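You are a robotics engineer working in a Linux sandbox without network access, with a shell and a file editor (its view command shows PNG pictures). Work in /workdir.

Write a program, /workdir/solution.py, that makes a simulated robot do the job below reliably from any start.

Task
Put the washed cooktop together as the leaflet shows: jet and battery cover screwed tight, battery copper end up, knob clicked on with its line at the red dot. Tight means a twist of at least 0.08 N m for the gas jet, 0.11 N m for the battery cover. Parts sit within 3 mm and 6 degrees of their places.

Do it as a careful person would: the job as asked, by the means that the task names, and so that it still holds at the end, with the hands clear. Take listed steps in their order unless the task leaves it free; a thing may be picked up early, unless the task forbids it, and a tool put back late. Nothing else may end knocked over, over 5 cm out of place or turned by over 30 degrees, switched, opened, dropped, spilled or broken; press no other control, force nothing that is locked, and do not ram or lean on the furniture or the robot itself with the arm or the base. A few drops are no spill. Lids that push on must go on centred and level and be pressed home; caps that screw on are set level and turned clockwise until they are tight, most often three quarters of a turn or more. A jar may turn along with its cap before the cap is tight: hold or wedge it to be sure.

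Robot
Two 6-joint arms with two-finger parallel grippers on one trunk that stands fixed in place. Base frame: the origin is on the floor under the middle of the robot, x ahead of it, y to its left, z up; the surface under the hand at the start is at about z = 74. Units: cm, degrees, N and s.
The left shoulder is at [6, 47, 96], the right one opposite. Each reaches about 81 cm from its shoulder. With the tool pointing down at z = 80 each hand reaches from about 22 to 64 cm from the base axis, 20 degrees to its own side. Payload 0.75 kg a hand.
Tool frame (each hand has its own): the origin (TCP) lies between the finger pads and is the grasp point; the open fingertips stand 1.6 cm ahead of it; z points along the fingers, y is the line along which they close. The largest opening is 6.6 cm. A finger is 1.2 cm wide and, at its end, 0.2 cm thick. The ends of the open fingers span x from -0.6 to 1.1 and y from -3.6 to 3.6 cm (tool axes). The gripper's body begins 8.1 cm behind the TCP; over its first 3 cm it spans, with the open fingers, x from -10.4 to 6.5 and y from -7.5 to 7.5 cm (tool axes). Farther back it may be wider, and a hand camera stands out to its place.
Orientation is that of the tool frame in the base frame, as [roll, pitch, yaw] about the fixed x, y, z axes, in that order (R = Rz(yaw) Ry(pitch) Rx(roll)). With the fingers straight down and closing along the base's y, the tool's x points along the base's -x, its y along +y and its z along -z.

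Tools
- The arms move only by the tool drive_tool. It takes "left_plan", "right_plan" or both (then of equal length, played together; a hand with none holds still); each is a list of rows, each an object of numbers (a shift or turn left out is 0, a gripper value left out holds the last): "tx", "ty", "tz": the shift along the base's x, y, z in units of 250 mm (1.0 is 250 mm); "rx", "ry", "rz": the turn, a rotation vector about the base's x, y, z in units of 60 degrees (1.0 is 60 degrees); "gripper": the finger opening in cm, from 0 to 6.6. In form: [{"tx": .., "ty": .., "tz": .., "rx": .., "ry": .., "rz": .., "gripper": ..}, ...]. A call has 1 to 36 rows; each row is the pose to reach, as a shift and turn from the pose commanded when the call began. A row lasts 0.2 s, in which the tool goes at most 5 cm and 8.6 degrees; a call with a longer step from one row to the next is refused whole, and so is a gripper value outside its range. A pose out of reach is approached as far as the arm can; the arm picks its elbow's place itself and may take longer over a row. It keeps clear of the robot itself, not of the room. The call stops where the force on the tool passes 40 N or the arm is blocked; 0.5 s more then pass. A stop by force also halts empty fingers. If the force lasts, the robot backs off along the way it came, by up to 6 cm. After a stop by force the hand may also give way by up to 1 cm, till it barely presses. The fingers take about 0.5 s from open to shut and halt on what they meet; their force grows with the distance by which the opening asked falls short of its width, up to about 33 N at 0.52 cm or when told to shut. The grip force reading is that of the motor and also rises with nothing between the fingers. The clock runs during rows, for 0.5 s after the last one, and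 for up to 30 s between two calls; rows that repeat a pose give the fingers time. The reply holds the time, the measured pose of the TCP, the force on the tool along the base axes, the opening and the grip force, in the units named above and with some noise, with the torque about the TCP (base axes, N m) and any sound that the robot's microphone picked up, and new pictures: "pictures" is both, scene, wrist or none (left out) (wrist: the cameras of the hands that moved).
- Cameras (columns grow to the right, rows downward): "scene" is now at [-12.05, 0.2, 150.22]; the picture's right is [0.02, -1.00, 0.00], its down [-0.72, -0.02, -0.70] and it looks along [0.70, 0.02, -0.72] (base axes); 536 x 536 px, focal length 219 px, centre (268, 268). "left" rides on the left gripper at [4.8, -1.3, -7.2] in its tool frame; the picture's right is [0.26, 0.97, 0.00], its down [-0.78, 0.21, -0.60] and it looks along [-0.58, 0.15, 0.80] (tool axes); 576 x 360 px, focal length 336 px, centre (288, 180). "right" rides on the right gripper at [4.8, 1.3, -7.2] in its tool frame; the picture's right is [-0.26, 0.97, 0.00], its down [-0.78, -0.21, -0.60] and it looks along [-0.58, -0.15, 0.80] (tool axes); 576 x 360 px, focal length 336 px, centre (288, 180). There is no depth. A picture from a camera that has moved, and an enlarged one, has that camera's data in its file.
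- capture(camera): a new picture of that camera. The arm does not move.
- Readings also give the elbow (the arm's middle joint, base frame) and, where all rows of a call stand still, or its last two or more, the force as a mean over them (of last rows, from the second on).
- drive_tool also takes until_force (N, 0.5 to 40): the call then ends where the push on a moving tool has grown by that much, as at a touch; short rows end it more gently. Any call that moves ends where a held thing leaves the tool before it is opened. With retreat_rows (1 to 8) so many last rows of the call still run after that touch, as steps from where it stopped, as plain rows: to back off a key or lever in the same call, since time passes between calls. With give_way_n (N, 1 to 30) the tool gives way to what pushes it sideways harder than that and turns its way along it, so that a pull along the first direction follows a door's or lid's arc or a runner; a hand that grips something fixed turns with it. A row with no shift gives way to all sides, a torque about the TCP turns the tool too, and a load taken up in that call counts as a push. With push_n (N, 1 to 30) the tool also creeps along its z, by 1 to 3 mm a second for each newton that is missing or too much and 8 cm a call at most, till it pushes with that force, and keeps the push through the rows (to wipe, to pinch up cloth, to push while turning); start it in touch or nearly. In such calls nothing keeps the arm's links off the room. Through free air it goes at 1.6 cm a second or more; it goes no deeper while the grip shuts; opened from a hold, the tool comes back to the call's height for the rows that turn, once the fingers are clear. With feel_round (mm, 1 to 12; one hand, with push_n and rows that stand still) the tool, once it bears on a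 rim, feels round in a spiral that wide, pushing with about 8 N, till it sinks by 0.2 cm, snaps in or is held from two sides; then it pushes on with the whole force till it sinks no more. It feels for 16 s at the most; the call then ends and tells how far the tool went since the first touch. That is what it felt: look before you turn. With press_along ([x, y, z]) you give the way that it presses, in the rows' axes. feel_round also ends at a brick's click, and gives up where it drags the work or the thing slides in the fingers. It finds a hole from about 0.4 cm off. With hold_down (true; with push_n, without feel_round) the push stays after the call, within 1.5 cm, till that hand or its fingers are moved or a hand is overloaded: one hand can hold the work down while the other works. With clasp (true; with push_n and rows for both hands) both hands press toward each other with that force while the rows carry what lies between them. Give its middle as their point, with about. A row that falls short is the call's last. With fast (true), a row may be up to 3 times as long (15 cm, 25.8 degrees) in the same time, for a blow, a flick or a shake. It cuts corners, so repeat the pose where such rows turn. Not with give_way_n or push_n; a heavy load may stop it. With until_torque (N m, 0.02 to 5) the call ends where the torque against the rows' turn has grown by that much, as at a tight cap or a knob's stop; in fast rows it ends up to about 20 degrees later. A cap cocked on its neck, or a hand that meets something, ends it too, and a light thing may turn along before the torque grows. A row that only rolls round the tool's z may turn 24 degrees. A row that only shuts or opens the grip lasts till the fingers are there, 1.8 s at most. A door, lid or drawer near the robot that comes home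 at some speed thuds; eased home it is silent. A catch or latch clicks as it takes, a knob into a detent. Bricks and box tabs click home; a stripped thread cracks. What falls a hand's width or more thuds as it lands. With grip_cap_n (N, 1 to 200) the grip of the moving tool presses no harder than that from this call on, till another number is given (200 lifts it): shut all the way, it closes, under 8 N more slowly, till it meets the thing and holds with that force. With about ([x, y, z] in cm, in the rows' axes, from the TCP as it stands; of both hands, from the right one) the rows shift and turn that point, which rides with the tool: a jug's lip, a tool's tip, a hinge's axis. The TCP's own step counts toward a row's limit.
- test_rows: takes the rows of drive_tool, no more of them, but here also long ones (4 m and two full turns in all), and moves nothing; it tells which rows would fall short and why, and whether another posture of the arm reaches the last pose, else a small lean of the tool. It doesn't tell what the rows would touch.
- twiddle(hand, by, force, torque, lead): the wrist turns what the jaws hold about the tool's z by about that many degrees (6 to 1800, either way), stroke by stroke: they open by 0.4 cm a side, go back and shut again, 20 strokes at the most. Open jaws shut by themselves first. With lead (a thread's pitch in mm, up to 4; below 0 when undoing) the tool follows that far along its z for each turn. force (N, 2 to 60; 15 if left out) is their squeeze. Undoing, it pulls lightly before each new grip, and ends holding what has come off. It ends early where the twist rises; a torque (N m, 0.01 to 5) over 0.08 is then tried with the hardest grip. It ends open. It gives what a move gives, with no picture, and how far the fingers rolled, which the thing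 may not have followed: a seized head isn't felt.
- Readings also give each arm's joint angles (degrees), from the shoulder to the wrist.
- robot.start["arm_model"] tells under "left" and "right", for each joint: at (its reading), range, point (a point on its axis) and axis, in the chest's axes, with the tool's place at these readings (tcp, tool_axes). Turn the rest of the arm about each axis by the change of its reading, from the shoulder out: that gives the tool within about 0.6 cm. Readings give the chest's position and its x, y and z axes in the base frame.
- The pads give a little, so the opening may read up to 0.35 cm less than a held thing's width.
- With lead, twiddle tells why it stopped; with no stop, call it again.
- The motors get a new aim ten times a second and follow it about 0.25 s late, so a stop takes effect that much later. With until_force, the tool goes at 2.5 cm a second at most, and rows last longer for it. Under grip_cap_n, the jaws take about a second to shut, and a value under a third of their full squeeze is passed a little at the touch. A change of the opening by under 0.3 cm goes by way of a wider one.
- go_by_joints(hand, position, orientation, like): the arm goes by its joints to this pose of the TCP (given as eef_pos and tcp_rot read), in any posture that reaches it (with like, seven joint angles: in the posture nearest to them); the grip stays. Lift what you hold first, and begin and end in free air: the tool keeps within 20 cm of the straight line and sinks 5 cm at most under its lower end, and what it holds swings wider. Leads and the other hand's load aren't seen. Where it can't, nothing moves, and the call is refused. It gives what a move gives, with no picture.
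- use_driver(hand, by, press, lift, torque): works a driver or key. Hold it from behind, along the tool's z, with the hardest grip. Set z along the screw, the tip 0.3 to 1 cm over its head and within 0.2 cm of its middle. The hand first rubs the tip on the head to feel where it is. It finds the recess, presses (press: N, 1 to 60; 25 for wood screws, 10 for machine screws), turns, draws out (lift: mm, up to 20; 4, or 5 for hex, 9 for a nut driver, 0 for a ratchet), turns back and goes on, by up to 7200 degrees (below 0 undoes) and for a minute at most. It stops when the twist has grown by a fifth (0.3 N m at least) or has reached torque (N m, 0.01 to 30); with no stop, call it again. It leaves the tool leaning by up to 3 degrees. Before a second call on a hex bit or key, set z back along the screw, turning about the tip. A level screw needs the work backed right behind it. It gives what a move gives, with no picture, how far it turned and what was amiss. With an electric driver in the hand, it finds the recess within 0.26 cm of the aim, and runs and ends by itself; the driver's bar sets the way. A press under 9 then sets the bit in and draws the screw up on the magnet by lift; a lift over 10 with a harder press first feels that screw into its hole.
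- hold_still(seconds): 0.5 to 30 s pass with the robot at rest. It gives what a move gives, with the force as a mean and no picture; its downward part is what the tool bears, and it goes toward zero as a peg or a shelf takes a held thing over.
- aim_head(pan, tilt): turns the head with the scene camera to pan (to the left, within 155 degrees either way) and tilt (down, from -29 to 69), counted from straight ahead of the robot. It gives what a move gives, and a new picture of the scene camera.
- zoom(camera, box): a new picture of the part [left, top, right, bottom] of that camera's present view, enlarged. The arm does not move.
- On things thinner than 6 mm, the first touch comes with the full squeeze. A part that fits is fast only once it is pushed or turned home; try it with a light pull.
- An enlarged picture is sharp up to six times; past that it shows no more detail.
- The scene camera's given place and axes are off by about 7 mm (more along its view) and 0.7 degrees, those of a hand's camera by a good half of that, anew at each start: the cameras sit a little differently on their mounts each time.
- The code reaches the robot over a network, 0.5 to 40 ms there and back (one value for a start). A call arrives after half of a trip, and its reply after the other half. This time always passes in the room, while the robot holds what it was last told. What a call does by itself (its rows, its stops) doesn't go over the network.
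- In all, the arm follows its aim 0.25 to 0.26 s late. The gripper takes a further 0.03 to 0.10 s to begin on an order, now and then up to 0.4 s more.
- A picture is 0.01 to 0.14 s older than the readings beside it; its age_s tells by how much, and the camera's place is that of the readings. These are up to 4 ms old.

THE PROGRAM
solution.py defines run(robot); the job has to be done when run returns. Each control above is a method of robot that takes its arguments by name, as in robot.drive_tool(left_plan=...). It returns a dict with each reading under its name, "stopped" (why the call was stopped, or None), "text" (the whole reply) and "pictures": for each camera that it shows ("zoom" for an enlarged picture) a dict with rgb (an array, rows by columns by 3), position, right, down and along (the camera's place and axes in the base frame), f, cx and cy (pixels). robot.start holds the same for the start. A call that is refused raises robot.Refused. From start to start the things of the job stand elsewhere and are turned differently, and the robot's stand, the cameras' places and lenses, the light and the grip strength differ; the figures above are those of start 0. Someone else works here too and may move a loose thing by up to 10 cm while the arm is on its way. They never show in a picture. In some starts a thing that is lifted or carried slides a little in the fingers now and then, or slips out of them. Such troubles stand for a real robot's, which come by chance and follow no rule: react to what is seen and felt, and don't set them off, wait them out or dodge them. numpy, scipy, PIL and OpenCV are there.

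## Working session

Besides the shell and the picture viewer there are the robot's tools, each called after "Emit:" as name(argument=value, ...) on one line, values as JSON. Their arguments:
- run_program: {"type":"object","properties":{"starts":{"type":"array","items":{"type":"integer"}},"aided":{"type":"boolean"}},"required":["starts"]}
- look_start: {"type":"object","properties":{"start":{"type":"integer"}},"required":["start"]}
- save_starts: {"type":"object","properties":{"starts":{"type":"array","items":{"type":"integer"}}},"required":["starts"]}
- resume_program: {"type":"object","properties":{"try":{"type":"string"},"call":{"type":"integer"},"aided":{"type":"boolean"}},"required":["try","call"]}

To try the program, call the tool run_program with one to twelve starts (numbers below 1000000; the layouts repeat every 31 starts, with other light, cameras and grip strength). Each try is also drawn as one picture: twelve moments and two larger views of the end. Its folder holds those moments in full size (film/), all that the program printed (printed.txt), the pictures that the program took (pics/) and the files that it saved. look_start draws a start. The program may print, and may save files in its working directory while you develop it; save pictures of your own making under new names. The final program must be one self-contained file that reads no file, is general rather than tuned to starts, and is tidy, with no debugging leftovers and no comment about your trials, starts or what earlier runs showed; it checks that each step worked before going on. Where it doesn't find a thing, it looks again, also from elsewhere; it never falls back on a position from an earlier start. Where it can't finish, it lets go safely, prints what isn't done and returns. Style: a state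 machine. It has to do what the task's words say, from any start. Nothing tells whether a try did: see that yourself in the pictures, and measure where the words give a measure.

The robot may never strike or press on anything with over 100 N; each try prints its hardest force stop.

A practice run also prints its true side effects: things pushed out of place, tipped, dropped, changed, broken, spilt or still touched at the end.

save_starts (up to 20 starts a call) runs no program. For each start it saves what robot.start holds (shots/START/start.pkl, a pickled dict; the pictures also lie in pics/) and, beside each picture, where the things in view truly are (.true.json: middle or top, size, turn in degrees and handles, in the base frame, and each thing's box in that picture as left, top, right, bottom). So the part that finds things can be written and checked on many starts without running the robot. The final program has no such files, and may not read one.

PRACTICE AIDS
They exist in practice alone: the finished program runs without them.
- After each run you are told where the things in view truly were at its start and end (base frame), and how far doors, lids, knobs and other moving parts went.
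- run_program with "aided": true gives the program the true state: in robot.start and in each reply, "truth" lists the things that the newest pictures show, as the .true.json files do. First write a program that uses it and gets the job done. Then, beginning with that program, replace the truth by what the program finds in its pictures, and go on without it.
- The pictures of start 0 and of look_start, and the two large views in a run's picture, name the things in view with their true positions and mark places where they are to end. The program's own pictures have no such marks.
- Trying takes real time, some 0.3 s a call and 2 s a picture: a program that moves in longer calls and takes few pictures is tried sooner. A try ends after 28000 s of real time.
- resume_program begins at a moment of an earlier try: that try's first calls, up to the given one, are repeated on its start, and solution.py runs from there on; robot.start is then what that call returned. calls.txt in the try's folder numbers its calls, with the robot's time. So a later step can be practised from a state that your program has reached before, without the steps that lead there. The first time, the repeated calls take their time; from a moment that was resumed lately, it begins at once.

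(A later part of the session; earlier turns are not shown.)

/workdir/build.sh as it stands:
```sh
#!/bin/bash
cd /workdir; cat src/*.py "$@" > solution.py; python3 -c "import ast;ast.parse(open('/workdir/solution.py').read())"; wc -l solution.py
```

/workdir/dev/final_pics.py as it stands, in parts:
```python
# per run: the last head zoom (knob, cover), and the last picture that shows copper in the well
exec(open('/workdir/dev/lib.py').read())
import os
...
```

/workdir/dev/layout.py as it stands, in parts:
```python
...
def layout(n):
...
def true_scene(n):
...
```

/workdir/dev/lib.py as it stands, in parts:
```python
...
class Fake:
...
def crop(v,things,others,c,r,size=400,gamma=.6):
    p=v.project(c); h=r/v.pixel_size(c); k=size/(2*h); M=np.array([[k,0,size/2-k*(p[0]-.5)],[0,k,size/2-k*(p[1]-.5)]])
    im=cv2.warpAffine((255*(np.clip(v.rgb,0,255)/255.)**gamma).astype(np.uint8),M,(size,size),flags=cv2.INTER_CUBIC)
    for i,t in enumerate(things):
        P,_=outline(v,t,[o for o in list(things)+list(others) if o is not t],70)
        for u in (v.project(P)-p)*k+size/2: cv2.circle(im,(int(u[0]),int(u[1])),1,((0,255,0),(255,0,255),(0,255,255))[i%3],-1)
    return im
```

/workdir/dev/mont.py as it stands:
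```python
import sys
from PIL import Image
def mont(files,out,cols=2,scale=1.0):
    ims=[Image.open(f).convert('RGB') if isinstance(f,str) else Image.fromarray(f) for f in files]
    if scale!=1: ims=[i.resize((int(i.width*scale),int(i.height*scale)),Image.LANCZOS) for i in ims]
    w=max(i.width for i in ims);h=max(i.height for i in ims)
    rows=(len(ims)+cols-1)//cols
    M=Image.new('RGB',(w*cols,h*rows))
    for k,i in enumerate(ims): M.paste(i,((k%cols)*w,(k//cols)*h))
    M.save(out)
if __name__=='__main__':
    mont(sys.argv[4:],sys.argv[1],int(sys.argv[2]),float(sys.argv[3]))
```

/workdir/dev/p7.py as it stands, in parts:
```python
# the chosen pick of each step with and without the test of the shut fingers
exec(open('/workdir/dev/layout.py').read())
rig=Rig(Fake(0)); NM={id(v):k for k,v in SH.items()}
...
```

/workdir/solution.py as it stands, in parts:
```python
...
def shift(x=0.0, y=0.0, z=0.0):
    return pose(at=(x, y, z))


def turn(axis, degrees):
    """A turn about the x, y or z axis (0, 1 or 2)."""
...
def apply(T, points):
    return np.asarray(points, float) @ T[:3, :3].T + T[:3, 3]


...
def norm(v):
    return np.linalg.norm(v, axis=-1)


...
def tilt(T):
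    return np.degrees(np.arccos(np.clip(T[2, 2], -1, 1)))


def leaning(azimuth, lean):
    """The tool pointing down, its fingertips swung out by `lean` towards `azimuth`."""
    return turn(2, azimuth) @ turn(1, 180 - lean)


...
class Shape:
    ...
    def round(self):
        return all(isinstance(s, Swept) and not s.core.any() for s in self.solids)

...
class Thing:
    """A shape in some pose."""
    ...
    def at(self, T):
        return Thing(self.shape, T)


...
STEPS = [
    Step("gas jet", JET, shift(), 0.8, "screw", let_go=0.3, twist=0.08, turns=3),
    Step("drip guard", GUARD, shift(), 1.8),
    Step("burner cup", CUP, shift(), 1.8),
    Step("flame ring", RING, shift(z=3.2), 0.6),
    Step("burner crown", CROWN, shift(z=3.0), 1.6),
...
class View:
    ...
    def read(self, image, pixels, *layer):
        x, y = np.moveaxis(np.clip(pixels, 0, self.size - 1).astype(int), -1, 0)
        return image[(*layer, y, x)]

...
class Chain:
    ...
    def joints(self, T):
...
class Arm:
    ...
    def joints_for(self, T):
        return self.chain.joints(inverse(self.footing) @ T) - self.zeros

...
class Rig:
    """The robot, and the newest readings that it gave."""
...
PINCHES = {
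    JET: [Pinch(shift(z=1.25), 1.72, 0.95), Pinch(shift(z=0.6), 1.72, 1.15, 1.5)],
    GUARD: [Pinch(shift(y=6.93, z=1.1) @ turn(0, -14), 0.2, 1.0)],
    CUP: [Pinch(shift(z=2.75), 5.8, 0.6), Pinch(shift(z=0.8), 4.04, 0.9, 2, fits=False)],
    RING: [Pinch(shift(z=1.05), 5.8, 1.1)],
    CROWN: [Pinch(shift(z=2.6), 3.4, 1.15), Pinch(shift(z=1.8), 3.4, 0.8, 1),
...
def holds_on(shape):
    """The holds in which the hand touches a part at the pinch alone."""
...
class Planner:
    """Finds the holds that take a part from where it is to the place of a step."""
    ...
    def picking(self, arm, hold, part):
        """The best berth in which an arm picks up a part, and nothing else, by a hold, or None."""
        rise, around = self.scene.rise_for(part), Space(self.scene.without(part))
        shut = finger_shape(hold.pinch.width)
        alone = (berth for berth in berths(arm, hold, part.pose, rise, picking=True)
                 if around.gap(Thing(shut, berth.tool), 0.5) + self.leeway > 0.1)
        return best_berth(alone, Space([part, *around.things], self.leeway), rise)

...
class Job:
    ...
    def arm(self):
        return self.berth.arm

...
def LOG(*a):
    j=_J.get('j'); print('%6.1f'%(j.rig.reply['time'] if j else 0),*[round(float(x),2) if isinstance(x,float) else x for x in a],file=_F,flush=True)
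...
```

```bash
cd /workdir; diff -r src /tmp/src_036 && echo "src = 036"; grep -v "  reg \|     search\|   push\|     hunt" runs/036_start156/trace.txt | grep -A34 -m1 "CHOOSE knob" | cut -c1-210; for s in 213 244 150; do grep "PICK drip guard\|PICK burner cap\|TROUBLE" runs/036_start$s/trace.txt | cut -c1-140; done; grep -n "^JOINT_LOW\|^JOINT_HIGH\|^JOINT_SAG\|^RAISED\|^def allowed" -A2 solution.py; grep -n "^class Chain" -A62 solution.py
```

```text
src = 036
1579.5 CHOOSE knob
1594.9   snap o060_closer_knob.jpg score 0.58 moved [-0.1   0.16  0.    0.01 -0.55  3.74] at [ 78.62 -33.29  75.4 ] tilt 0.55
1594.9 PICK knob q2=47 right str0 pinch2 lean48 az16 cost3.2
1603.9   snap o061_pick_knob.jpg score 0.07 moved [ 0.61 -0.62  0.    0.24 -0.09 -0.11] at [ 79.23 -33.92  75.4 ] tilt 0.69
1603.9 TROUBLE the knob is not where it was
1603.9 RECOVER knob
1603.9 SURVEY knob
1609.5   sought ['knob'] () got ['knob'] cpu 6.49
1609.5   found [('cover', [42.3, 44.7, 75.7], 0), ('knob', [87.0, -33.7, 75.4], 0)] missing [] furn [('tray', [48.8, 31.6]), ('rack_tray', [50.2, -31.5]), ('leaflet', [77.3, -1.0]), ('wall', [71.8, -64.2])]
1609.5   cpu 10.03
1609.5 CHOOSE knob
1628.0   snap o062_closer_knob.jpg score 0.6 moved [-0.2   0.18  0.04  0.1   0.29  4.55] at [ 86.78 -33.49  75.44] tilt 0.31
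1628.0 TROUBLE there is no way to take hold of the knob
1628.0 RECOVER knob
1628.0 SURVEY knob
1645.1   found [('cover', [42.2, 44.7, 75.7], 0), ('knob', [86.9, -33.7, 75.4], 0)] missing [] furn [('tray', [48.8, 31.6]), ('rack_tray', [50.2, -31.5]), ('leaflet', [77.3, -1.0]), ('wall', [71.8, -64.2])]
1645.1 CHOOSE knob
1656.7   snap o063_closer_knob.jpg score 0.6 moved [-0.16  0.16 -0.05  0.57  1.09 -0.75] at [ 86.8  -33.5   75.39] tilt 1.53
1656.7 TROUBLE there is no way to take hold of the knob
1656.7 RECOVER knob
1656.7 SURVEY knob
1673.5   found [('cover', [42.2, 44.7, 75.7], 0), ('knob', [87.0, -33.7, 75.4], 1)] missing [] furn [('tray', [48.8, 31.6]), ('rack_tray', [50.2, -31.5]), ('leaflet', [77.3, -1.0]), ('wall', [71.8, -64.2])]
1673.5 CHOOSE knob
1684.9   snap o064_closer_knob.jpg score 0.6 moved [-0.17  0.17 -0.04 -0.43 -0.34 -0.49] at [ 86.8  -33.49  75.35] tilt 1.02
1684.9 TROUBLE there is no way to take hold of the knob
1684.9 RECOVER knob
1684.9 SURVEY knob
1701.5   found [('cover', [42.2, 44.7, 75.7], 0), ('knob', [87.0, -33.7, 75.4], 1)] missing [] furn [('tray', [48.8, 31.6]), ('rack_tray', [50.2, -31.5]), ('leaflet', [77.3, -1.0]), ('wall', [71.8, -64.2])]
1701.5 CHOOSE knob
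1713.0   snap o065_closer_knob.jpg score 0.59 moved [-0.17  0.21  0.04 -0.3  -0.66  0.93] at [ 86.84 -33.46  75.4 ] tilt 0.34
1713.0 TROUBLE there is no way to take hold of the knob
1713.0 RECOVER knob
1713.0 SURVEY knob
1729.2   found [('cover', [42.2, 44.7, 75.7], 0), ('knob', [87.0, -33.7, 75.4], 0)] missing [] furn [('tray', [48.8, 31.6]), ('rack_tray', [50.2, -31.5]), ('leaflet', [77.3, -1.0]), ('wall', [71.8, -64.2])]
1729.2 CHOOSE knob
 561.9 PICK drip guard q2=96 left str0 pinch0 lean13 az-45 cost0.0
 855.9 PICK burner cap q2=51 right str0 pinch0 lean35 az17 cost1.9
 566.3 PICK drip guard q2=97 left str0 pinch0 lean15 az-28 cost0.0
 849.0 PICK burner cap q2=52 right str0 pinch0 lean35 az20 cost1.8
1080.7 TROUBLE the pan support 2 does not go in
 506.6 PICK drip guard q2=81 left str0 pinch0 lean13 az30 cost0.2
 782.3 PICK burner cap q2=76 right str0 pinch0 lean37 az69 cost0.5
748:JOINT_LOW = np.array([-170, -98, 28, -168, 6, -168])
749:JOINT_HIGH = np.array([170, 70.1, 165, 168, 121, 168])
750-JOINT_PLAY = np.array([0.08, 0.80, 0.22, 0.16, 0.16, 0.16])   # a joint trails its command by this
751:JOINT_SAG = np.array([0, -1.0, -0.4, 0, 0, 0])                # and rests this far beyond it
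752-JOINT_SWEEP = np.array([1.0, 1.0, 0.7, 0.3, 0.35, 0.15])      # cm that the hand moves for a degree
753:RAISED = np.array([0, -7, 0, 0, 0, 0])                        # lifts the hand clear of the work
754-WIDEST = 6.6
755-
--
794:def allowed(q):
795-    return bool(((q >= JOINT_LOW) & (q <= JOINT_HIGH)).all())
796-
761:class Chain:
762-    """The kinematics of an arm, as its motors reckon them."""
763-
764-    def __init__(self, model, chest):
765-        points = np.array(model["point"])
766-        self.shoulder = points[1] + chest
767-        self.upper, self.fore = norm(points[3] - points[1]), norm(points[5] - points[3])
768-        self.hand = norm(np.array(model["tcp"]) - points[5])
769-        self.crook = np.degrees(np.arccos(np.clip(self.fore / self.upper, 0, 1)))
770-
771-    def links(self, q):
772-        """The poses of the upper arm, the forearm and the tool, each with z along it."""
773-        upper = pose(at=self.shoulder) @ turn(2, q[0]) @ turn(1, q[1] + self.crook)
774-        fore = upper @ shift(z=self.upper) @ turn(1, q[2] - self.crook)
775-        tool = fore @ shift(z=self.fore) @ turn(2, q[3]) @ turn(1, q[4]) @ turn(2, q[5])
776-        return upper, fore, tool @ shift(z=self.hand)
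777-
778-    def tool(self, q):
779-        return self.links(q)[2]
780-
781-    def joints(self, T):
782-        wrist = T[:3, 3] - self.hand * T[:3, 2] - self.shoulder
783-        a, b = self.upper, self.fore
784-        bend = np.arccos(np.clip((wrist @ wrist - a * a - b * b) / (2 * a * b), -1, 1))
785-        drop = np.arctan2(norm(wrist[:2]), wrist[2])
786-        drop -= np.arctan2(b * np.sin(bend), a + b * np.cos(bend))
787-        swing, drop, bend = heading(wrist), np.degrees(drop), np.degrees(bend)
788-        M = (turn(2, swing) @ turn(1, drop + bend)).T @ T
789-        rest = [np.arctan2(M[1, 2], M[0, 2]), np.arccos(min(M[2, 2], 1)),
790-                np.arctan2(M[2, 1], -M[2, 0])]
791-        return np.r_[swing, drop - self.crook, bend + self.crook, np.degrees(rest)]
792-
793-
794-def allowed(q):
795-    return bool(((q >= JOINT_LOW) & (q <= JOINT_HIGH)).all())
796-
797-
798-def taken_up(lag, ways):
799-    """The lags of joints that turn in some directions: at least their play."""
800-    return np.where((ways * JOINT_PLAY - lag) * ways > 0, ways * JOINT_PLAY, lag)
801-
802-
803-def unloaded(lag):
804-    """The lags as they are when the hand bears on nothing."""
805-    return np.clip(lag, -1.25 * JOINT_PLAY, 1.25 * JOINT_PLAY)
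806-
807-
808-class Arm:
809-    """One arm with its hand and camera. Its poses are true ones, by way of its calibration."""
810-
811-    def __init__(self, rig, side):
812-        self.rig, self.side = rig, side
813-        self.outward = 1 if side == "left" else -1
814-        self.chain = Chain(rig.reply["arm_model"][side], np.array(rig.reply["chest position"]))
815-        self.palm = palm_shape(-self.outward)
816-        picture = rig.reply["pictures"][side]
817-        self.given_mount = inverse(self.read_pose()) @ given_place(picture)
818-        self.lens = {key: picture[key] for key in ("f", "cx", "cy")}
819-        self.aim = self.q       # the posture that the arm would settle in if it had no play
820-        self.steel = None
821-        self.shunned = []       # tool poses in which the present step has had trouble
822-        self.set_errors(np.zeros(18))
823-        self.parked = self.joints_for(shift(30, 46 * self.outward, 104) @ leaning(0, 10))
```

```bash
cd /workdir && cat > dev/p9.py <<'EOF'
exec(open('/workdir/dev/layout.py').read())
F=Fake(0); rig=Rig(F); a=rig.right; c=a.chain
print('links',c.upper,c.fore,c.hand,c.crook,c.shoulder); m=F.start['arm_model']['right']; print(np.array(m['range']),np.array(m['at']),a.q)
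def desc(b): return '%s%d l%d s%d q%s'%(b.arm.side[0],PINCHES[b.hold.shape].index(b.hold.pinch),180-tilt(b.tool),b.spin,b.arm.joints_for(b.tool).round()) if b else None
for name in ('knob','cap','jet'):
  k=[i for i,s in enumerate(STEPS) if s.shape is SH[name]][0]; st=STEPS[k]
  for x in (78,79,80,81,82,83,84,86):
    sc=true_scene(1); sc.loose=[]
    p=Thing(st.shape,shift(x,-34.7,74)@turn(2,55)); sc.loose.append(p); pl=Planner(rig,sc,st)
    picks=sorted(filter(None,(pl.picking(a,h,p) for h in holds_on(p.shape))),key=lambda b:b.cost)
    print(name,x,len(picks),desc(picks[0]) if picks else None,flush=True)
    if not picks: break
# farthest fingertip at the height of a part, by lean
for lean in (40,50,60,65,70,75):
    for low in (28,20,c.crook):
        best=0
        for r in np.arange(65,90,.1):
            T=shift(c.shoulder[0]+r,c.shoulder[1],76.2)@leaning(0,lean)@shift(z=-1.6); w=T[:3,3]-c.hand*T[:3,2]-c.shoulder
            q=c.joints(T)
            if norm(w)<c.upper+c.fore and q[2]>=low and q[1]<=70.1 and T[0,2]>0: best=r;bq=q
        print(lean,round(low),'tip r %.1f'%best,bq.round(),end=' | ')
    print()
print('knob r',norm([86.2-6,-34.7+47]))
EOF
python3 dev/p9.py; grep -n "^KNOB" -A6 solution.py
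```

```text
links 30.586148825898302 30.00116164417638 19.97148216833192 11.22388053137135 [  5.99 -47.    96.01]
[[-175.  175.]
 [-104.   70.]
 [   0.    0.]
 [   2.  178.]
 [-175.  175.]
 [-105.  126.]
 [-175.  175.]] [ 16.52 -15.52   0.   112.52   0.09  83.72  16.4 ] [ 16.51 -15.49 112.54   0.1   83.65  16.4 ]
knob 78 9 r1 l54 s-30 q[  5.  67.  49.  55.  20. -65.]
knob 79 4 r2 l54 s-30 q[  5.  67.  48.  55.  20. -65.]
knob 80 1 r2 l60 s-30 q[  4.  70.  48.  77.  18. -87.]
knob 81 0 None
cap 78 3 r0 l48 s320 q[  8.  69.  44.  15.  20. -19.]
cap 79 0 None
jet 78 2 r0 l48 s320 q[  8.  69.  44.  15.  20. -19.]
jet 79 0 None
40 28 tip r 73.0 [ 0. 70. 36.  0. 35.  0.] | 40 20 tip r 73.0 [ 0. 70. 36.  0. 35.  0.] | 40 11 tip r 73.0 [ 0. 70. 36.  0. 35.  0.] | 
50 28 tip r 74.8 [ 0. 70. 41.  0. 19.  0.] | 50 20 tip r 74.8 [ 0. 70. 41.  0. 19.  0.] | 50 11 tip r 74.8 [ 0. 70. 41.  0. 19.  0.] | 
60 28 tip r 75.6 [ 0. 70. 47.  0.  3.  0.] | 60 20 tip r 75.6 [ 0. 70. 47.  0.  3.  0.] | 60 11 tip r 75.6 [ 0. 70. 47.  0.  3.  0.] | 
65 28 tip r 75.5 [  0.  70.  51. 180.   6. 180.] | 65 20 tip r 75.5 [  0.  70.  51. 180.   6. 180.] | 65 11 tip r 75.5 [  0.  70.  51. 180.   6. 180.] | 
70 28 tip r 75.1 [  0.  70.  55. 180.  15. 180.] | 70 20 tip r 75.1 [  0.  70.  55. 180.  15. 180.] | 70 11 tip r 75.1 [  0.  70.  55. 180.  15. 180.] | 
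75 28 tip r 74.4 [  0.  70.  59. 180.  24. 180.] | 75 20 tip r 74.4 [  0.  70.  59. 180.  24. 180.] | 75 11 tip r 74.4 [  0.  70.  59. 180.  24. 180.] | 
knob r 81.13772242305056
335:KNOB = Shape(rod("dark", 2.1, 0, 0.8), rod("dark", 0.72, 0.81, 1.55, sides=16),
336-             block("dark", (-1.96, 1.96), (-0.55, 0.55), (0.81, 2.78)),
337-             block("white", (0.6, 1.85), (-0.16, 0.16), (2.781, 2.795)))
338-COVER = Shape(Swept("dark", [(0, 2.25), (1.12, 2.25), (1.12, 0), (1.48, 0), (1.48, 2.46),
339-                             (1.34, 2.6), (0, 2.6)]))
340-
341-TRAY_RIM = Swept("cream", [(1.7, 0), (2.1, 0), (2.3, 1.6), (2.0, 1.6), (1.7, TRAY_FLOOR)],
```

```bash
cd /workdir && ./build.sh && python3 dev/lint.py; awk 'length>100' solution.py; grep -c "trace\|pickle\|LOG(" solution.py; cp solution.py /tmp/solution_037.py; diff /tmp/solution_035.py solution.py; ls runs | grep -c "start16[0-9]$"
```

```text
2460 solution.py
undefined set()
unused ['align', 'check', 'click', 'finish', 'hand_over', 'insert', 'put_down', 'recover', 'start_thread', 'survey', 'tighten']
self attrs missing set()
0
846a847,851
>     def holding(self):
>         """Whether the fingers press on anything."""
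>         return self.opening > 0.12 and self.reading("finger_force") > 5
> 
>     @property
1592a1598
>         """Whether the fingers hold something as wide as the pinch."""
1594c1600
<         return max(width - 0.55, 0.12) < self.arm.opening < width + 0.4
---
>         return self.arm.holding and -0.55 < self.arm.opening - width < min(0.4, 1.3 * width)
1751,1754c1757,1762
<         """The best berth in which an arm picks a part up by a hold, or None."""
<         rise = self.scene.rise_for(part)
<         space = Space([part, *self.scene.without(part)], self.leeway)
<         return best_berth(berths(arm, hold, part.pose, rise, picking=True), space, rise)
---
>         """The best berth in which an arm picks up a part, and nothing else, by a hold, or None."""
>         rise, around = self.scene.rise_for(part), Space(self.scene.without(part))
>         shut = finger_shape(hold.pinch.width)
>         alone = (berth for berth in berths(arm, hold, part.pose, rise, picking=True)
>                  if around.gap(Thing(shut, berth.tool), 0.5) + self.leeway > 0.1)
>         return best_berth(alone, Space([part, *around.things], self.leeway), rise)
2262c2270
<         for leeway in (0.1, 0.2):
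---
>         for leeway in (0.1, 0.2, 0.3):
2332c2340
<         if self.troubles < PATIENCE:
---
>         if self.troubles < PATIENCE and berth.gripping:
2435c2443
<         if self.load and self.berth.gripping:
---
>         if self.load and self.arm.holding:
2437c2445,2448
<             return State.PUT_DOWN if giving_up or self.troubles == 5 else State.CARRY
---
>             if self.berth.gripping and not giving_up and self.troubles != 5:
>                 return State.CARRY
>             if self.arm.holding:
>                 return State.PUT_DOWN
0
```

Emit:
run_program(starts=[160,161,162,163,164,165,166,167,168,169])

```text
start 160: the program ran to its end; ended at 1901 s after 1170 calls; force stops 0; side effects: none; picture: runs/037_start160/film.png
truly, at the start (base frame, cm): single-burner cooktop middle [52.8, -2.0, 78.3], turned -90.0 degrees; drip guard middle [55.0, 34.9, 75.2], turned -92.0 degrees; burner cup middle [40.9, 18.3, 76.3], turned 92.0 degrees; flame ring middle [51.1, 21.2, 75.1], turned 142.0 degrees; burner crown middle [42.8, 34.0, 75.9], turned -20.0 degrees; burner cap middle [70.5, -28.8, 74.9], turned -57.0 degrees; pan support finger middle [39.1, -25.1, 78.6], turned -90.0 degrees; pan support finger middle [45.1, -25.1, 78.6], turned -90.0 degrees; pan support finger middle [51.1, -25.1, 78.6], turned -90.0 degrees; pan support finger middle [39.1, -38.1, 78.6], turned -90.0 degrees; pan support finger middle [45.1, -38.1, 78.6], turned -90.0 degrees; igniter battery middle [38.1, -50.5, 76.5], turned -60.0 degrees; battery cover middle [36.5, 40.6, 75.7], turned -9.0 degrees; gas knob middle [58.1, -34.3, 75.8], turned 154.0 degrees; cream parts tray middle [49.6, -32.0, 75.7], turned -90.0 degrees; cream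 parts tray middle [48.8, 29.5, 74.8], turned -92.0 degrees
truly, at the end (base frame, cm): single-burner cooktop middle [52.7, -2.1, 78.3], turned -90.0 degrees; drip guard middle [55.4, -2.2, 81.6], turned 166.0 degrees; flame ring middle [55.3, -2.0, 84.7], turned -159.0 degrees; burner cap middle [55.3, -2.1, 87.0], turned -19.0 degrees; pan support finger middle [49.7, 2.1, 84.9], turned 144.0 degrees; pan support finger middle [49.6, -6.2, 84.9], turned -144.0 degrees; pan support finger middle [57.5, 4.5, 84.9], turned 72.0 degrees; pan support finger middle [57.4, -8.8, 84.9], turned -72.0 degrees; battery cover middle [41.0, 5.2, 82.2], turned 54.0 degrees; gas knob middle [41.2, -8.8, 82.2], turned -90.0 degrees; cream parts tray middle [49.6, -32.0, 75.7], turned -90.0 degrees; cream parts tray middle [48.8, 29.5, 74.8], turned -92.0 degrees
insert: the pan support 1 does not go in

start 161: the program ran to its end; ended at 1685 s after 1034 calls; force stops 0; side effects: none; picture: runs/037_start161/film.png
truly, at the start (base frame, cm): single-burner cooktop middle [50.5, -1.7, 78.3], turned -92.0 degrees; drip guard middle [54.4, 36.7, 75.2], turned -166.0 degrees; burner cup middle [42.0, 21.4, 76.3], turned 73.0 degrees; flame ring middle [56.7, 22.6, 75.1], turned 87.0 degrees; burner crown middle [38.2, 33.9, 75.9], turned 159.0 degrees; burner cap middle [54.4, -35.4, 75.3], turned -107.0 degrees; pan support finger middle [41.9, -25.8, 78.6], turned -89.0 degrees; pan support finger middle [47.9, -25.7, 78.6], turned -89.0 degrees; pan support finger middle [53.9, -25.6, 78.6], turned -89.0 degrees; pan support finger middle [42.2, -38.8, 78.6], turned -89.0 degrees; pan support finger middle [48.2, -38.7, 78.6], turned -89.0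 degrees; igniter battery middle [48.2, -44.4, 76.9], turned -76.0 degrees; gas jet middle [58.9, -41.3, 75.4], turned -17.0 degrees; battery cover middle [34.2, 48.8, 75.3], turned -88.0 degrees; gas knob middle [65.2, -36.0, 75.8], turned -55.0 degrees; cream parts tray middle [49.6, 29.0, 74.8], turned -90.0 degrees
truly, at the end (base frame, cm): single-burner cooktop middle [50.4, -1.7, 78.3], turned -92.0 degrees; drip guard middle [53.1, -1.7, 81.6], turned 175.0 degrees; burner cup middle [53.0, -1.8, 82.7], turned 147.0 degrees; flame ring middle [52.9, -1.8, 84.7], turned 100.0 degrees; burner cap middle [53.0, -1.8, 87.0], turned 179.0 degrees; pan support finger middle [59.9, -2.0, 84.9], turned -2.0 degrees; pan support finger middle [47.5, 2.6, 84.9], turned 142.0 degrees; pan support finger middle [47.2, -5.7, 84.9], turned -146.0 degrees; pan support finger middle [55.4, 4.8, 84.9], turned 70.0 degrees; pan support finger middle [54.8, -8.5, 84.9], turned -74.0 degrees; battery cover middle [38.9, 6.0, 82.2], turned -46.0 degrees; gas knob middle [38.7, -8.0, 82.2], turned -92.0 degrees; cream parts tray middle [52.3, -32.6, 75.7], turned -89.0 degrees; cream parts tray middle [49.6, 29.0, 74.8], turned -90.0 degrees

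start 162: the program ran to its end; ended at 1734 s after 1057 calls; force stops 0; side effects: none; picture: runs/037_start162/film.png
truly, at the start (base frame, cm): single-burner cooktop middle [50.1, -1.2, 78.3], turned -90.0 degrees; drip guard middle [55.6, 34.5, 75.2], turned -90.0 degrees; burner cup middle [49.4, 21.9, 76.3], turned -120.0 degrees; flame ring middle [58.2, 21.6, 75.1], turned 14.0 degrees; burner crown middle [43.8, 34.3, 75.9], turned 44.0 degrees; burner cap middle [69.6, -45.6, 74.9], turned 40.0 degrees; pan support finger middle [39.1, -25.1, 78.6], turned -90.0 degrees; pan support finger middle [45.1, -25.1, 78.6], turned -90.0 degrees; pan support finger middle [51.1, -25.1, 78.6], turned -90.0 degrees; pan support finger middle [39.1, -38.1, 78.6], turned -90.0 degrees; pan support finger middle [45.1, -38.1, 78.6], turned -90.0 degrees; igniter battery middle [50.8, -37.2, 76.9], turned -147.0 degrees; gas jet middle [56.1, -45.0, 75.4], turned 41.0 degrees; battery cover middle [35.6, 26.1, 75.7], turned -20.0 degrees; gas knob middle [56.6, -32.5, 75.8], turned 109.0 degrees; cream parts tray middle [49.6, -32.0, 75.7], turned -90.0 degrees
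truly, at the end (base frame, cm): single-burner cooktop middle [49.9, -1.4, 78.3], turned -91.0 degrees; drip guard middle [52.3, -1.5, 81.6], turned -72.0 degrees; burner cup middle [52.4, -1.5, 82.7], turned -72.0 degrees; flame ring middle [52.5, -1.5, 84.7], turned 13.0 degrees; burner cap middle [52.4, -1.5, 87.0], turned 80.0 degrees; pan support finger middle [46.8, 2.7, 84.9], turned 143.0 degrees; pan support finger middle [46.7, -5.5, 84.9], turned -145.0 degrees; pan support finger middle [54.6, 5.2, 84.9], turned 71.0 degrees; pan support finger middle [54.5, -8.1, 84.9], turned -73.0 degrees; battery cover middle [38.2, 5.9, 82.2], turned 21.0 degrees; gas knob middle [38.4, -8.1, 82.2], turned -91.0 degrees; cream parts tray middle [49.5, -32.1, 75.7], turned -90.0 degrees; cream parts tray middle [49.6, 29.0, 74.8], turned -90.0 degrees

start 163: the program ran to its end; ended at 1682 s after 1040 calls; force stops 0; side effects: none; picture: runs/037_start163/film.png
truly, at the start (base frame, cm): single-burner cooktop middle [42.1, -1.5, 78.3], turned -90.0 degrees; drip guard middle [45.3, 36.8, 75.2], turned -90.0 degrees; burner cup middle [42.5, 18.5, 76.3], turned 87.0 degrees; flame ring middle [50.4, 20.9, 75.1], turned -90.0 degrees; burner crown middle [29.2, 27.3, 75.9], turned -109.0 degrees; burner cap middle [52.2, -19.0, 75.3], turned -77.0 degrees; pan support finger middle [29.1, -25.1, 78.6], turned -90.0 degrees; pan support finger middle [35.1, -25.1, 78.6], turned -90.0 degrees; pan support finger middle [41.1, -25.1, 78.6], turned -90.0 degrees; pan support finger middle [29.1, -38.1, 78.6], turned -90.0 degrees; pan support finger middle [35.1, -38.1, 78.6], turned -90.0 degrees; igniter battery middle [38.9, -45.1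, 76.9], turned -136.0 degrees; gas jet middle [57.3, -51.7, 75.0], turned -15.0 degrees; battery cover middle [33.7, 38.0, 75.7], turned -135.0 degrees; gas knob middle [44.0, -34.0, 75.8], turned -116.0 degrees; cream parts tray middle [39.6, -32.0, 75.7], turned -90.0 degrees
truly, at the end (base frame, cm): single-burner cooktop middle [42.0, -1.5, 78.3], turned -90.0 degrees; drip guard middle [44.7, -1.5, 81.6], turned -166.0 degrees; burner cup middle [44.6, -1.5, 82.7], turned 37.0 degrees; flame ring middle [44.6, -1.5, 84.7], turned -75.0 degrees; burner crown middle [44.5, -1.5, 85.3], turned 30.0 degrees; burner cap middle [44.6, -1.5, 87.0], turned -87.0 degrees; pan support finger middle [51.5, -1.6, 84.9], turned 0.0 degrees; pan support finger middle [46.7, -8.2, 84.9], turned -72.0 degrees; pan support finger middle [38.9, -5.6, 84.9], turned -144.0 degrees; pan support finger middle [46.8, 5.1, 84.9], turned 72.0 degrees; pan support finger middle [38.9, 2.6, 84.9], turned 144.0 degrees; battery cover middle [30.3, 5.7, 82.2], turned -165.0 degrees; gas knob middle [30.5, -8.3, 82.2], turned -91.0 degrees; cream parts tray middle [39.6, -32.0, 75.7], turned -90.0 degrees; cream parts tray middle [41.4, 30.0, 74.8], turned -90.0 degrees
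insert: the pan support 2 does not go in

start 164: the program ran to its end; ended at 1816 s after 1104 calls; force stops 0; side effects: none; picture: runs/037_start164/film.png
truly, at the start (base frame, cm): single-burner cooktop middle [47.5, -1.6, 78.3], turned -89.0 degrees; drip guard middle [50.6, 34.5, 75.2], turned -90.0 degrees; burner cup middle [55.4, 20.3, 76.3], turned 47.0 degrees; flame ring middle [32.3, 51.1, 74.7], turned 82.0 degrees; burner crown middle [33.0, 20.8, 75.9], turned 81.0 degrees; burner cap middle [66.1, -39.1, 74.9], turned -24.0 degrees; pan support finger middle [34.1, -25.1, 78.6], turned -90.0 degrees; pan support finger middle [40.1, -25.1, 78.6], turned -90.0 degrees; pan support finger middle [46.1, -25.1, 78.6], turned -90.0 degrees; pan support finger middle [34.1, -38.1, 78.6], turned -90.0 degrees; pan support finger middle [40.1, -38.1, 78.6], turned -90.0 degrees; igniter battery middle [44.9, -34.6, 76.9], turned -108.0 degrees; gas jet middle [62.3, -50.5, 75.0], turned -170.0 degrees; battery cover middle [39.5, 39.0, 75.7], turned 134.0 degrees; gas knob middle [50.5, -30.6, 75.8], turned 7.0 degrees; cream parts tray middle [44.6, -32.0, 75.7], turned -90.0 degrees
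truly, at the end (base frame, cm): single-burner cooktop middle [47.4, -1.6, 78.3], turned -89.0 degrees; drip guard middle [49.9, -1.5, 81.6], turned 156.0 degrees; burner cup middle [49.9, -1.5, 82.7], turned 6.0 degrees; flame ring middle [49.9, -1.5, 84.7], turned -132.0 degrees; burner cap middle [49.9, -1.6, 87.0], turned 7.0 degrees; pan support finger middle [44.3, 2.4, 84.9], turned 145.0 degrees; pan support finger middle [56.9, -1.4, 84.9], turned 1.0 degrees; pan support finger middle [52.2, -8.2, 84.9], turned -71.0 degrees; pan support finger middle [44.4, -5.8, 84.9], turned -143.0 degrees; pan support finger middle [52.0, 5.1, 84.9], turned 73.0 degrees; battery cover middle [35.5, 5.3, 82.2], turned 146.0 degrees; gas knob middle [36.1, -8.7, 82.2], turned -90.0 degrees; cream parts tray middle [44.6, -32.1, 75.7], turned -90.0 degrees; cream parts tray middle [44.6, 29.0, 74.8], turned -90.0 degrees
insert: the pan support 2 does not go in
carry: the right arm was stopped: stopped in row 1 (right hand): the held thing left the tool; the commanded pose is now the measured one
pick: the knob is not where it was

start 165: the program ran to its end; ended at 1840 s after 1120 calls; force stops 0; side effects: none; picture: runs/037_start165/film.png
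truly, at the start (base frame, cm): single-burner cooktop middle [52.6, -1.0, 78.3], turned -88.0 degrees; drip guard middle [55.4, 40.6, 75.2], turned 84.0 degrees; burner cup middle [39.9, 27.8, 76.3], turned 173.0 degrees; flame ring middle [61.3, 27.1, 75.1], turned 30.0 degrees; burner crown middle [50.4, 22.3, 75.9], turned -91.0 degrees; burner cap middle [52.1, -33.6, 75.3], turned 174.0 degrees; pan support finger middle [39.1, -25.1, 78.6], turned -90.0 degrees; pan support finger middle [45.1, -25.1, 78.6], turned -90.0 degrees; pan support finger middle [51.1, -25.1, 78.6], turned -90.0 degrees; pan support finger middle [39.1, -38.1, 78.6], turned -90.0 degrees; pan support finger middle [45.1, -38.1, 78.6], turned -90.0 degrees; igniter battery middle [48.5, -43.2, 76.9], turned -122.0 degrees; battery cover middle [36.6, 38.1, 75.7], turned 111.0 degrees; gas knob middle [61.9, -32.2, 75.8], turned -118.0 degrees; cream parts tray middle [51.2, 33.6, 74.8], turned -82.0 degrees; cream parts tray middle [49.6, -32.0, 75.7], turned -90.0 degrees
truly, at the end (base frame, cm): single-burner cooktop middle [52.7, -1.0, 78.3], turned -88.0 degrees; drip guard middle [55.1, -0.9, 81.6], turned -24.0 degrees; burner cup middle [55.2, -1.0, 82.7], turned -94.0 degrees; flame ring middle [55.2, -1.1, 84.7], turned 35.0 degrees; burner cap middle [55.3, -0.9, 87.0], turned 97.0 degrees; pan support finger middle [62.2, -0.7, 84.9], turned 2.0 degrees; pan support finger middle [49.5, 3.0, 84.9], turned 146.0 degrees; pan support finger middle [49.7, -5.2, 84.9], turned -142.0 degrees; pan support finger middle [57.2, 5.7, 84.9], turned 74.0 degrees; pan support finger middle [57.6, -7.5, 84.9], turned -70.0 degrees; battery cover middle [40.7, 5.8, 82.2], turned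 88.0 degrees; gas knob middle [41.4, -8.2, 82.2], turned -88.0 degrees; cream parts tray middle [49.3, -32.2, 75.7], turned -90.0 degrees; cream parts tray middle [51.2, 33.6, 74.8], turned -82.0 degrees
choose: the battery is not to be seen

start 166: the program ran to its end; ended at 1770 s after 1016 calls; force stops 0; side effects: none; picture: runs/037_start166/film.png
truly, at the start (base frame, cm): single-burner cooktop middle [45.5, -6.1, 78.3], turned -91.0 degrees; drip guard middle [56.0, 33.2, 75.2], turned -15.0 degrees; burner cup middle [40.0, 37.3, 76.3], turned 121.0 degrees; flame ring middle [49.6, 16.7, 75.1], turned 157.0 degrees; burner crown middle [37.1, 23.0, 75.9], turned -74.0 degrees; burner cap middle [61.6, -23.4, 75.8], turned 46.0 degrees; pan support finger middle [36.8, -32.6, 78.6], turned -85.0 degrees; pan support finger middle [42.8, -32.0, 78.6], turned -85.0 degrees; pan support finger middle [48.7, -31.5, 78.6], turned -85.0 degrees; pan support finger middle [37.9, -45.5, 78.6], turned -85.0 degrees; pan support finger middle [43.9, -45.0, 78.6], turned -85.0 degrees; igniter battery middle [47.1, -49.1, 76.9], turned -52.0 degrees; gas jet middle [52.4, -48.8, 75.4], turned 29.0 degrees; battery cover middle [33.0, 29.5, 75.7], turned 170.0 degrees; gas knob middle [60.9, -40.4, 75.8], turned -19.0 degrees; cream parts tray middle [47.9, -38.5, 75.7], turned -85.0 degrees
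truly, at the end (base frame, cm): single-burner cooktop middle [45.4, -6.2, 78.3], turned -91.0 degrees; drip guard middle [47.9, -6.2, 81.6], turned -4.0 degrees; burner cup middle [48.0, -6.2, 82.7], turned -93.0 degrees; flame ring middle [48.0, -6.2, 84.7], turned -135.0 degrees; burner crown middle [47.9, -6.2, 85.3], turned 56.0 degrees; burner cap middle [47.9, -6.2, 87.0], turned 31.0 degrees; pan support finger middle [54.9, -6.4, 84.9], turned -1.0 degrees; pan support finger middle [42.4, -2.0, 84.9], turned 143.0 degrees; pan support finger middle [42.3, -10.2, 84.9], turned -145.0 degrees; pan support finger middle [50.3, 0.3, 84.9], turned 71.0 degrees; pan support finger middle [50.0, -12.9, 84.9], turned -73.0 degrees; battery cover middle [33.9, 1.3, 82.2], turned 151.0 degrees; gas knob middle [33.8, -12.7, 82.2], turned -91.0 degrees; cream parts tray middle [48.0, -38.4, 75.7], turned -85.0 degrees; cream parts tray middle [46.7, 27.6, 74.8], turned -99.0 degrees
insert: the battery does not go in

start 167: the program ran to its end; ended at 1659 s after 1001 calls; force stops 0; side effects: none; picture: runs/037_start167/film.png
truly, at the start (base frame, cm): single-burner cooktop middle [41.7, -2.0, 78.3], turned -91.0 degrees; drip guard middle [47.2, 35.3, 75.2], turned -84.0 degrees; burner cup middle [30.7, 21.1, 76.3], turned -165.0 degrees; flame ring middle [43.2, 22.8, 75.1], turned -94.0 degrees; burner crown middle [29.2, 28.9, 75.9], turned -129.0 degrees; burner cap middle [39.1, -51.0, 74.9], turned 38.0 degrees; pan support finger middle [29.1, -25.1, 78.6], turned -90.0 degrees; pan support finger middle [35.1, -25.1, 78.6], turned -90.0 degrees; pan support finger middle [41.1, -25.1, 78.6], turned -90.0 degrees; pan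 support finger middle [29.1, -38.1, 78.6], turned -90.0 degrees; pan support finger middle [35.1, -38.1, 78.6], turned -90.0 degrees; igniter battery middle [44.4, -40.6, 76.9], turned -126.0 degrees; gas jet middle [53.8, -51.5, 75.0], turned 62.0 degrees; battery cover middle [36.3, 32.1, 75.7], turned -163.0 degrees; gas knob middle [46.8, -30.7, 75.8], turned -112.0 degrees; cream parts tray middle [39.6, -32.0, 75.7], turned -90.0 degrees
truly, at the end (base frame, cm): single-burner cooktop middle [41.7, -2.0, 78.3], turned -91.0 degrees; drip guard middle [44.2, -2.1, 81.6], turned 170.0 degrees; flame ring middle [44.2, -2.0, 84.7], turned -156.0 degrees; burner cap middle [44.2, -2.1, 87.0], turned 37.0 degrees; pan support finger middle [46.3, -8.8, 84.9], turned -73.0 degrees; pan support finger middle [38.6, -6.1, 84.9], turned -145.0 degrees; pan support finger middle [46.5, 4.5, 84.9], turned 71.0 degrees; pan support finger middle [38.7, 2.1, 84.9], turned 143.0 degrees; battery cover middle [30.1, 5.4, 82.2], turned -97.0 degrees; gas knob middle [30.1, -8.6, 82.2], turned -90.0 degrees; cream parts tray middle [39.6, -32.0, 75.7], turned -90.0 degrees; cream parts tray middle [41.4, 31.0, 74.8], turned -84.0 degrees

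start 168: the program ran to its end; ended at 1764 s after 1061 calls; force stops 0; side effects: none; picture: runs/037_start168/film.png
truly, at the start (base frame, cm): single-burner cooktop middle [49.2, -1.5, 78.3], turned -91.0 degrees; drip guard middle [47.7, 35.2, 75.2], turned -11.0 degrees; burner cup middle [32.8, 22.7, 76.3], turned 87.0 degrees; flame ring middle [33.9, 38.6, 75.1], turned -74.0 degrees; burner crown middle [43.9, 19.1, 75.9], turned 45.0 degrees; burner cap middle [59.2, -35.2, 75.4], turned 55.0 degrees; pan support finger middle [34.1, -25.1, 78.6], turned -90.0 degrees; pan support finger middle [40.1, -25.1, 78.6], turned -90.0 degrees; pan support finger middle [46.1, -25.1, 78.6], turned -90.0 degrees; pan support finger middle [34.1, -38.1, 78.6], turned -90.0 degrees; pan support finger middle [40.1, -38.1, 78.6], turned -90.0 degrees; igniter battery middle [50.0, -44.6, 76.9], turned 27.0 degrees; gas jet middle [74.1, -40.4, 75.0], turned -22.0 degrees; battery cover middle [40.9, 48.3, 75.3], turned 103.0 degrees; gas knob middle [52.0, -37.4, 75.8], turned 39.0 degrees; cream parts tray middle [44.6, -32.0, 75.7], turned -90.0 degrees
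truly, at the end (base frame, cm): single-burner cooktop middle [48.9, -1.7, 78.3], turned -92.0 degrees; drip guard middle [51.5, -1.7, 81.6], turned 17.0 degrees; flame ring middle [51.4, -1.9, 84.7], turned 66.0 degrees; burner cap middle [51.3, -1.8, 87.0], turned -53.0 degrees; pan support finger middle [58.5, -2.0, 84.9], turned -2.0 degrees; pan support finger middle [53.8, 4.8, 84.9], turned 70.0 degrees; pan support finger middle [45.7, -5.7, 84.9], turned -146.0 degrees; pan support finger middle [53.5, -8.5, 84.9], turned -74.0 degrees; pan support finger middle [46.0, 2.5, 84.9], turned 142.0 degrees; battery cover middle [37.4, 5.8, 82.2], turned 159.0 degrees; gas knob middle [37.3, -8.2, 82.2], turned -91.0 degrees; cream parts tray middle [44.5, -32.1, 75.7], turned -90.0 degrees; cream parts tray middle [44.6, 29.0, 74.8], turned -90.0 degrees

start 169: the program ran to its end; ended at 1674 s after 1014 calls; force stops 0; side effects: none; picture: runs/037_start169/film.png
truly, at the start (base frame, cm): single-burner cooktop middle [42.1, -1.5, 78.3], turned -90.0 degrees; drip guard middle [44.8, 35.0, 75.2], turned -89.0 degrees; burner cup middle [29.1, 18.9, 76.3], turned -162.0 degrees; flame ring middle [45.4, 18.8, 75.1], turned -169.0 degrees; burner crown middle [31.0, 27.3, 75.9], turned -145.0 degrees; burner cap middle [62.8, -47.1, 74.9], turned -87.0 degrees; pan support finger middle [29.1, -25.1, 78.6], turned -90.0 degrees; pan support finger middle [35.1, -25.1, 78.6], turned -90.0 degrees; pan support finger middle [41.1, -25.1, 78.6], turned -90.0 degrees; pan support finger middle [29.1, -38.1, 78.6], turned -90.0 degrees; pan support finger middle [35.1, -38.1, 78.6], turned -90.0 degrees; igniter battery middle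 [41.5, -44.0, 76.9], turned 113.0 degrees; gas jet middle [43.7, -35.9, 75.4], turned 33.0 degrees; battery cover middle [36.1, 20.7, 75.7], turned 111.0 degrees; gas knob middle [52.1, -33.4, 75.8], turned -66.0 degrees; cream parts tray middle [39.6, -32.0, 75.7], turned -90.0 degrees
truly, at the end (base frame, cm): single-burner cooktop middle [42.0, -1.5, 78.3], turned -90.0 degrees; drip guard middle [44.6, -1.5, 81.6], turned -166.0 degrees; flame ring middle [44.5, -1.6, 84.7], turned 172.0 degrees; burner cap middle [44.6, -1.6, 87.0], turned -35.0 degrees; pan support finger middle [51.6, -1.5, 84.9], turned 0.0 degrees; pan support finger middle [46.7, -8.2, 84.9], turned -72.0 degrees; pan support finger middle [38.9, -5.6, 84.9], turned -144.0 degrees; pan support finger middle [46.8, 5.1, 84.9], turned 72.0 degrees; pan support finger middle [39.0, 2.6, 84.9], turned 144.0 degrees; battery cover middle [30.3, 5.7, 82.2], turned 154.0 degrees; gas knob middle [30.6, -8.3, 82.2], turned -90.0 degrees; cream parts tray middle [39.6, -32.0, 75.7], turned -90.0 degrees; cream parts tray middle [38.9, 29.4, 74.8], turned -89.0 degrees
choose: the drip guard is not where it was
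```

```bash
cd /workdir && cmp solution.py /tmp/solution_037.py && cmp solution.py runs/037_start160/solution.py && echo "file = the one tried"; grep -l "Not done\|could not be felt" runs/037_start*/printed.txt; python3 dev/final_pics.py 037 >/dev/null; python3 - <<'EOF'
exec(open('/workdir/dev/lib.py').read())
# end truth: cooktop (x,y,turn); burner parts; supports (x,y,turn); cover; knob (x,y,turn)
E={160:((52.7,-2.1,-90),[(55.4,-2.2),(55.3,-2.0),(55.3,-2.1)],[(49.7,2.1,144),(49.6,-6.2,-144),(57.5,4.5,72),(57.4,-8.8,-72)],(41.0,5.2),(41.2,-8.8,-90)),
161:((50.4,-1.7,-92),[(53.1,-1.7),(53,-1.8),(52.9,-1.8),(53,-1.8)],[(59.9,-2,-2),(47.5,2.6,142),(47.2,-5.7,-146),(55.4,4.8,70),(54.8,-8.5,-74)],(38.9,6.0),(38.7,-8.0,-92)),
162:((49.9,-1.4,-91),[(52.3,-1.5),(52.4,-1.5),(52.5,-1.5)],[(46.8,2.7,143),(46.7,-5.5,-145),(54.6,5.2,71),(54.5,-8.1,-73)],(38.2,5.9),(38.4,-8.1,-91)),
163:((42.0,-1.5,-90),[(44.7,-1.5),(44.6,-1.5),(44.5,-1.5)],[(51.5,-1.6,0),(46.7,-8.2,-72),(38.9,-5.6,-144),(46.8,5.1,72),(38.9,2.6,144)],(30.3,5.7),(30.5,-8.3,-91)),
164:((47.4,-1.6,-89),[(49.9,-1.5),(49.9,-1.6)],[(44.3,2.4,145),(56.9,-1.4,1),(52.2,-8.2,-71),(44.4,-5.8,-143),(52,5.1,73)],(35.5,5.3),(36.1,-8.7,-90)),
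165:((52.7,-1.0,-88),[(55.1,-.9),(55.2,-1),(55.2,-1.1),(55.3,-.9)],[(62.2,-.7,2),(49.5,3,146),(49.7,-5.2,-142),(57.2,5.7,74),(57.6,-7.5,-70)],(40.7,5.8),(41.4,-8.2,-88)),
166:((45.4,-6.2,-91),[(47.9,-6.2),(48,-6.2)],[(54.9,-6.4,-1),(42.4,-2,143),(42.3,-10.2,-145),(50.3,.3,71),(50,-12.9,-73)],(33.9,1.3),(33.8,-12.7,-91)),
167:((41.7,-2.0,-91),[(44.2,-2.1),(44.2,-2.0)],[(46.3,-8.8,-73),(38.6,-6.1,-145),(46.5,4.5,71),(38.7,2.1,143)],(30.1,5.4),(30.1,-8.6,-90)),
168:((48.9,-1.7,-92),[(51.5,-1.7),(51.4,-1.9),(51.3,-1.8)],[(58.5,-2,-2),(53.8,4.8,70),(45.7,-5.7,-146),(53.5,-8.5,-74),(46,2.5,142)],(37.4,5.8),(37.3,-8.2,-91)),
169:((42.0,-1.5,-90),[(44.6,-1.5),(44.5,-1.6),(44.6,-1.6)],[(51.6,-1.5,0),(46.7,-8.2,-72),(38.9,-5.6,-144),(46.8,5.1,72),(39,2.6,144)],(30.3,5.7),(30.6,-8.3,-90))}
P={s.name:s.place[:3,3] for s in STEPS}
for n,(c,B,S,cov,k) in E.items():
    W=shift(c[0],c[1],80.8)@turn(2,c[2]+90)@shift(2.55); at=lambda p:apply(W,p)[:2]
    sup=[min(norm(at(turn(2,a)[:3,0]*6.98)-s[:2]) for a in range(0,360,72)) for s in S]
    ang=max(abs((s[2]-c[2]-90+36)%72-36) for s in S)
    print(n,'burner %.2f supports %.2f (%d deg) cover %.2f knob %.2f (%d deg)'%(max(norm(at(np.zeros(3))-b) for b in B),max(sup),ang,norm(at(P['battery cover'])-cov),norm(at(P['knob'])-k[:2]),abs(k[2]-c[2])))
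ims=[]
for n in E:
    f=sorted(glob.glob(f'/workdir/runs/037_start{n}/film/11_*.png'))[0]; a=Image.open(f).convert('RGB'); w,h=a.size
    a=np.array(a.crop((int(.24*w),int(.36*h),int(.78*w),int(.72*h))).resize((600,400),Image.LANCZOS)); a=(255*(a/255.)**.7).astype(np.uint8); cv2.putText(a,str(n),(5,22),0,.8,(0,255,0),2); ims.append(a)
mont(ims,'/tmp/ends.png',3,1.0)
EOF
```

```text
file = the one tried
160 burner 0.18 supports 0.14 (0 deg) cover 0.11 knob 0.11 (0 deg)
161 burner 0.18 supports 0.11 (0 deg) cover 0.09 knob 0.10 (0 deg)
162 burner 0.16 supports 0.13 (0 deg) cover 0.13 knob 0.12 (0 deg)
163 burner 0.15 supports 0.10 (0 deg) cover 0.05 knob 0.05 (1 deg)
164 burner 0.07 supports 0.08 (0 deg) cover 0.10 knob 0.11 (1 deg)
165 burner 0.20 supports 0.10 (0 deg) cover 0.02 knob 0.09 (0 deg)
166 burner 0.07 supports 0.10 (0 deg) cover 0.16 knob 0.10 (0 deg)
167 burner 0.07 supports 0.09 (0 deg) cover 0.02 knob 0.03 (1 deg)
168 burner 0.15 supports 0.13 (0 deg) cover 0.11 knob 0.13 (1 deg)
169 burner 0.11 supports 0.10 (0 deg) cover 0.05 knob 0.05 (0 deg)
```

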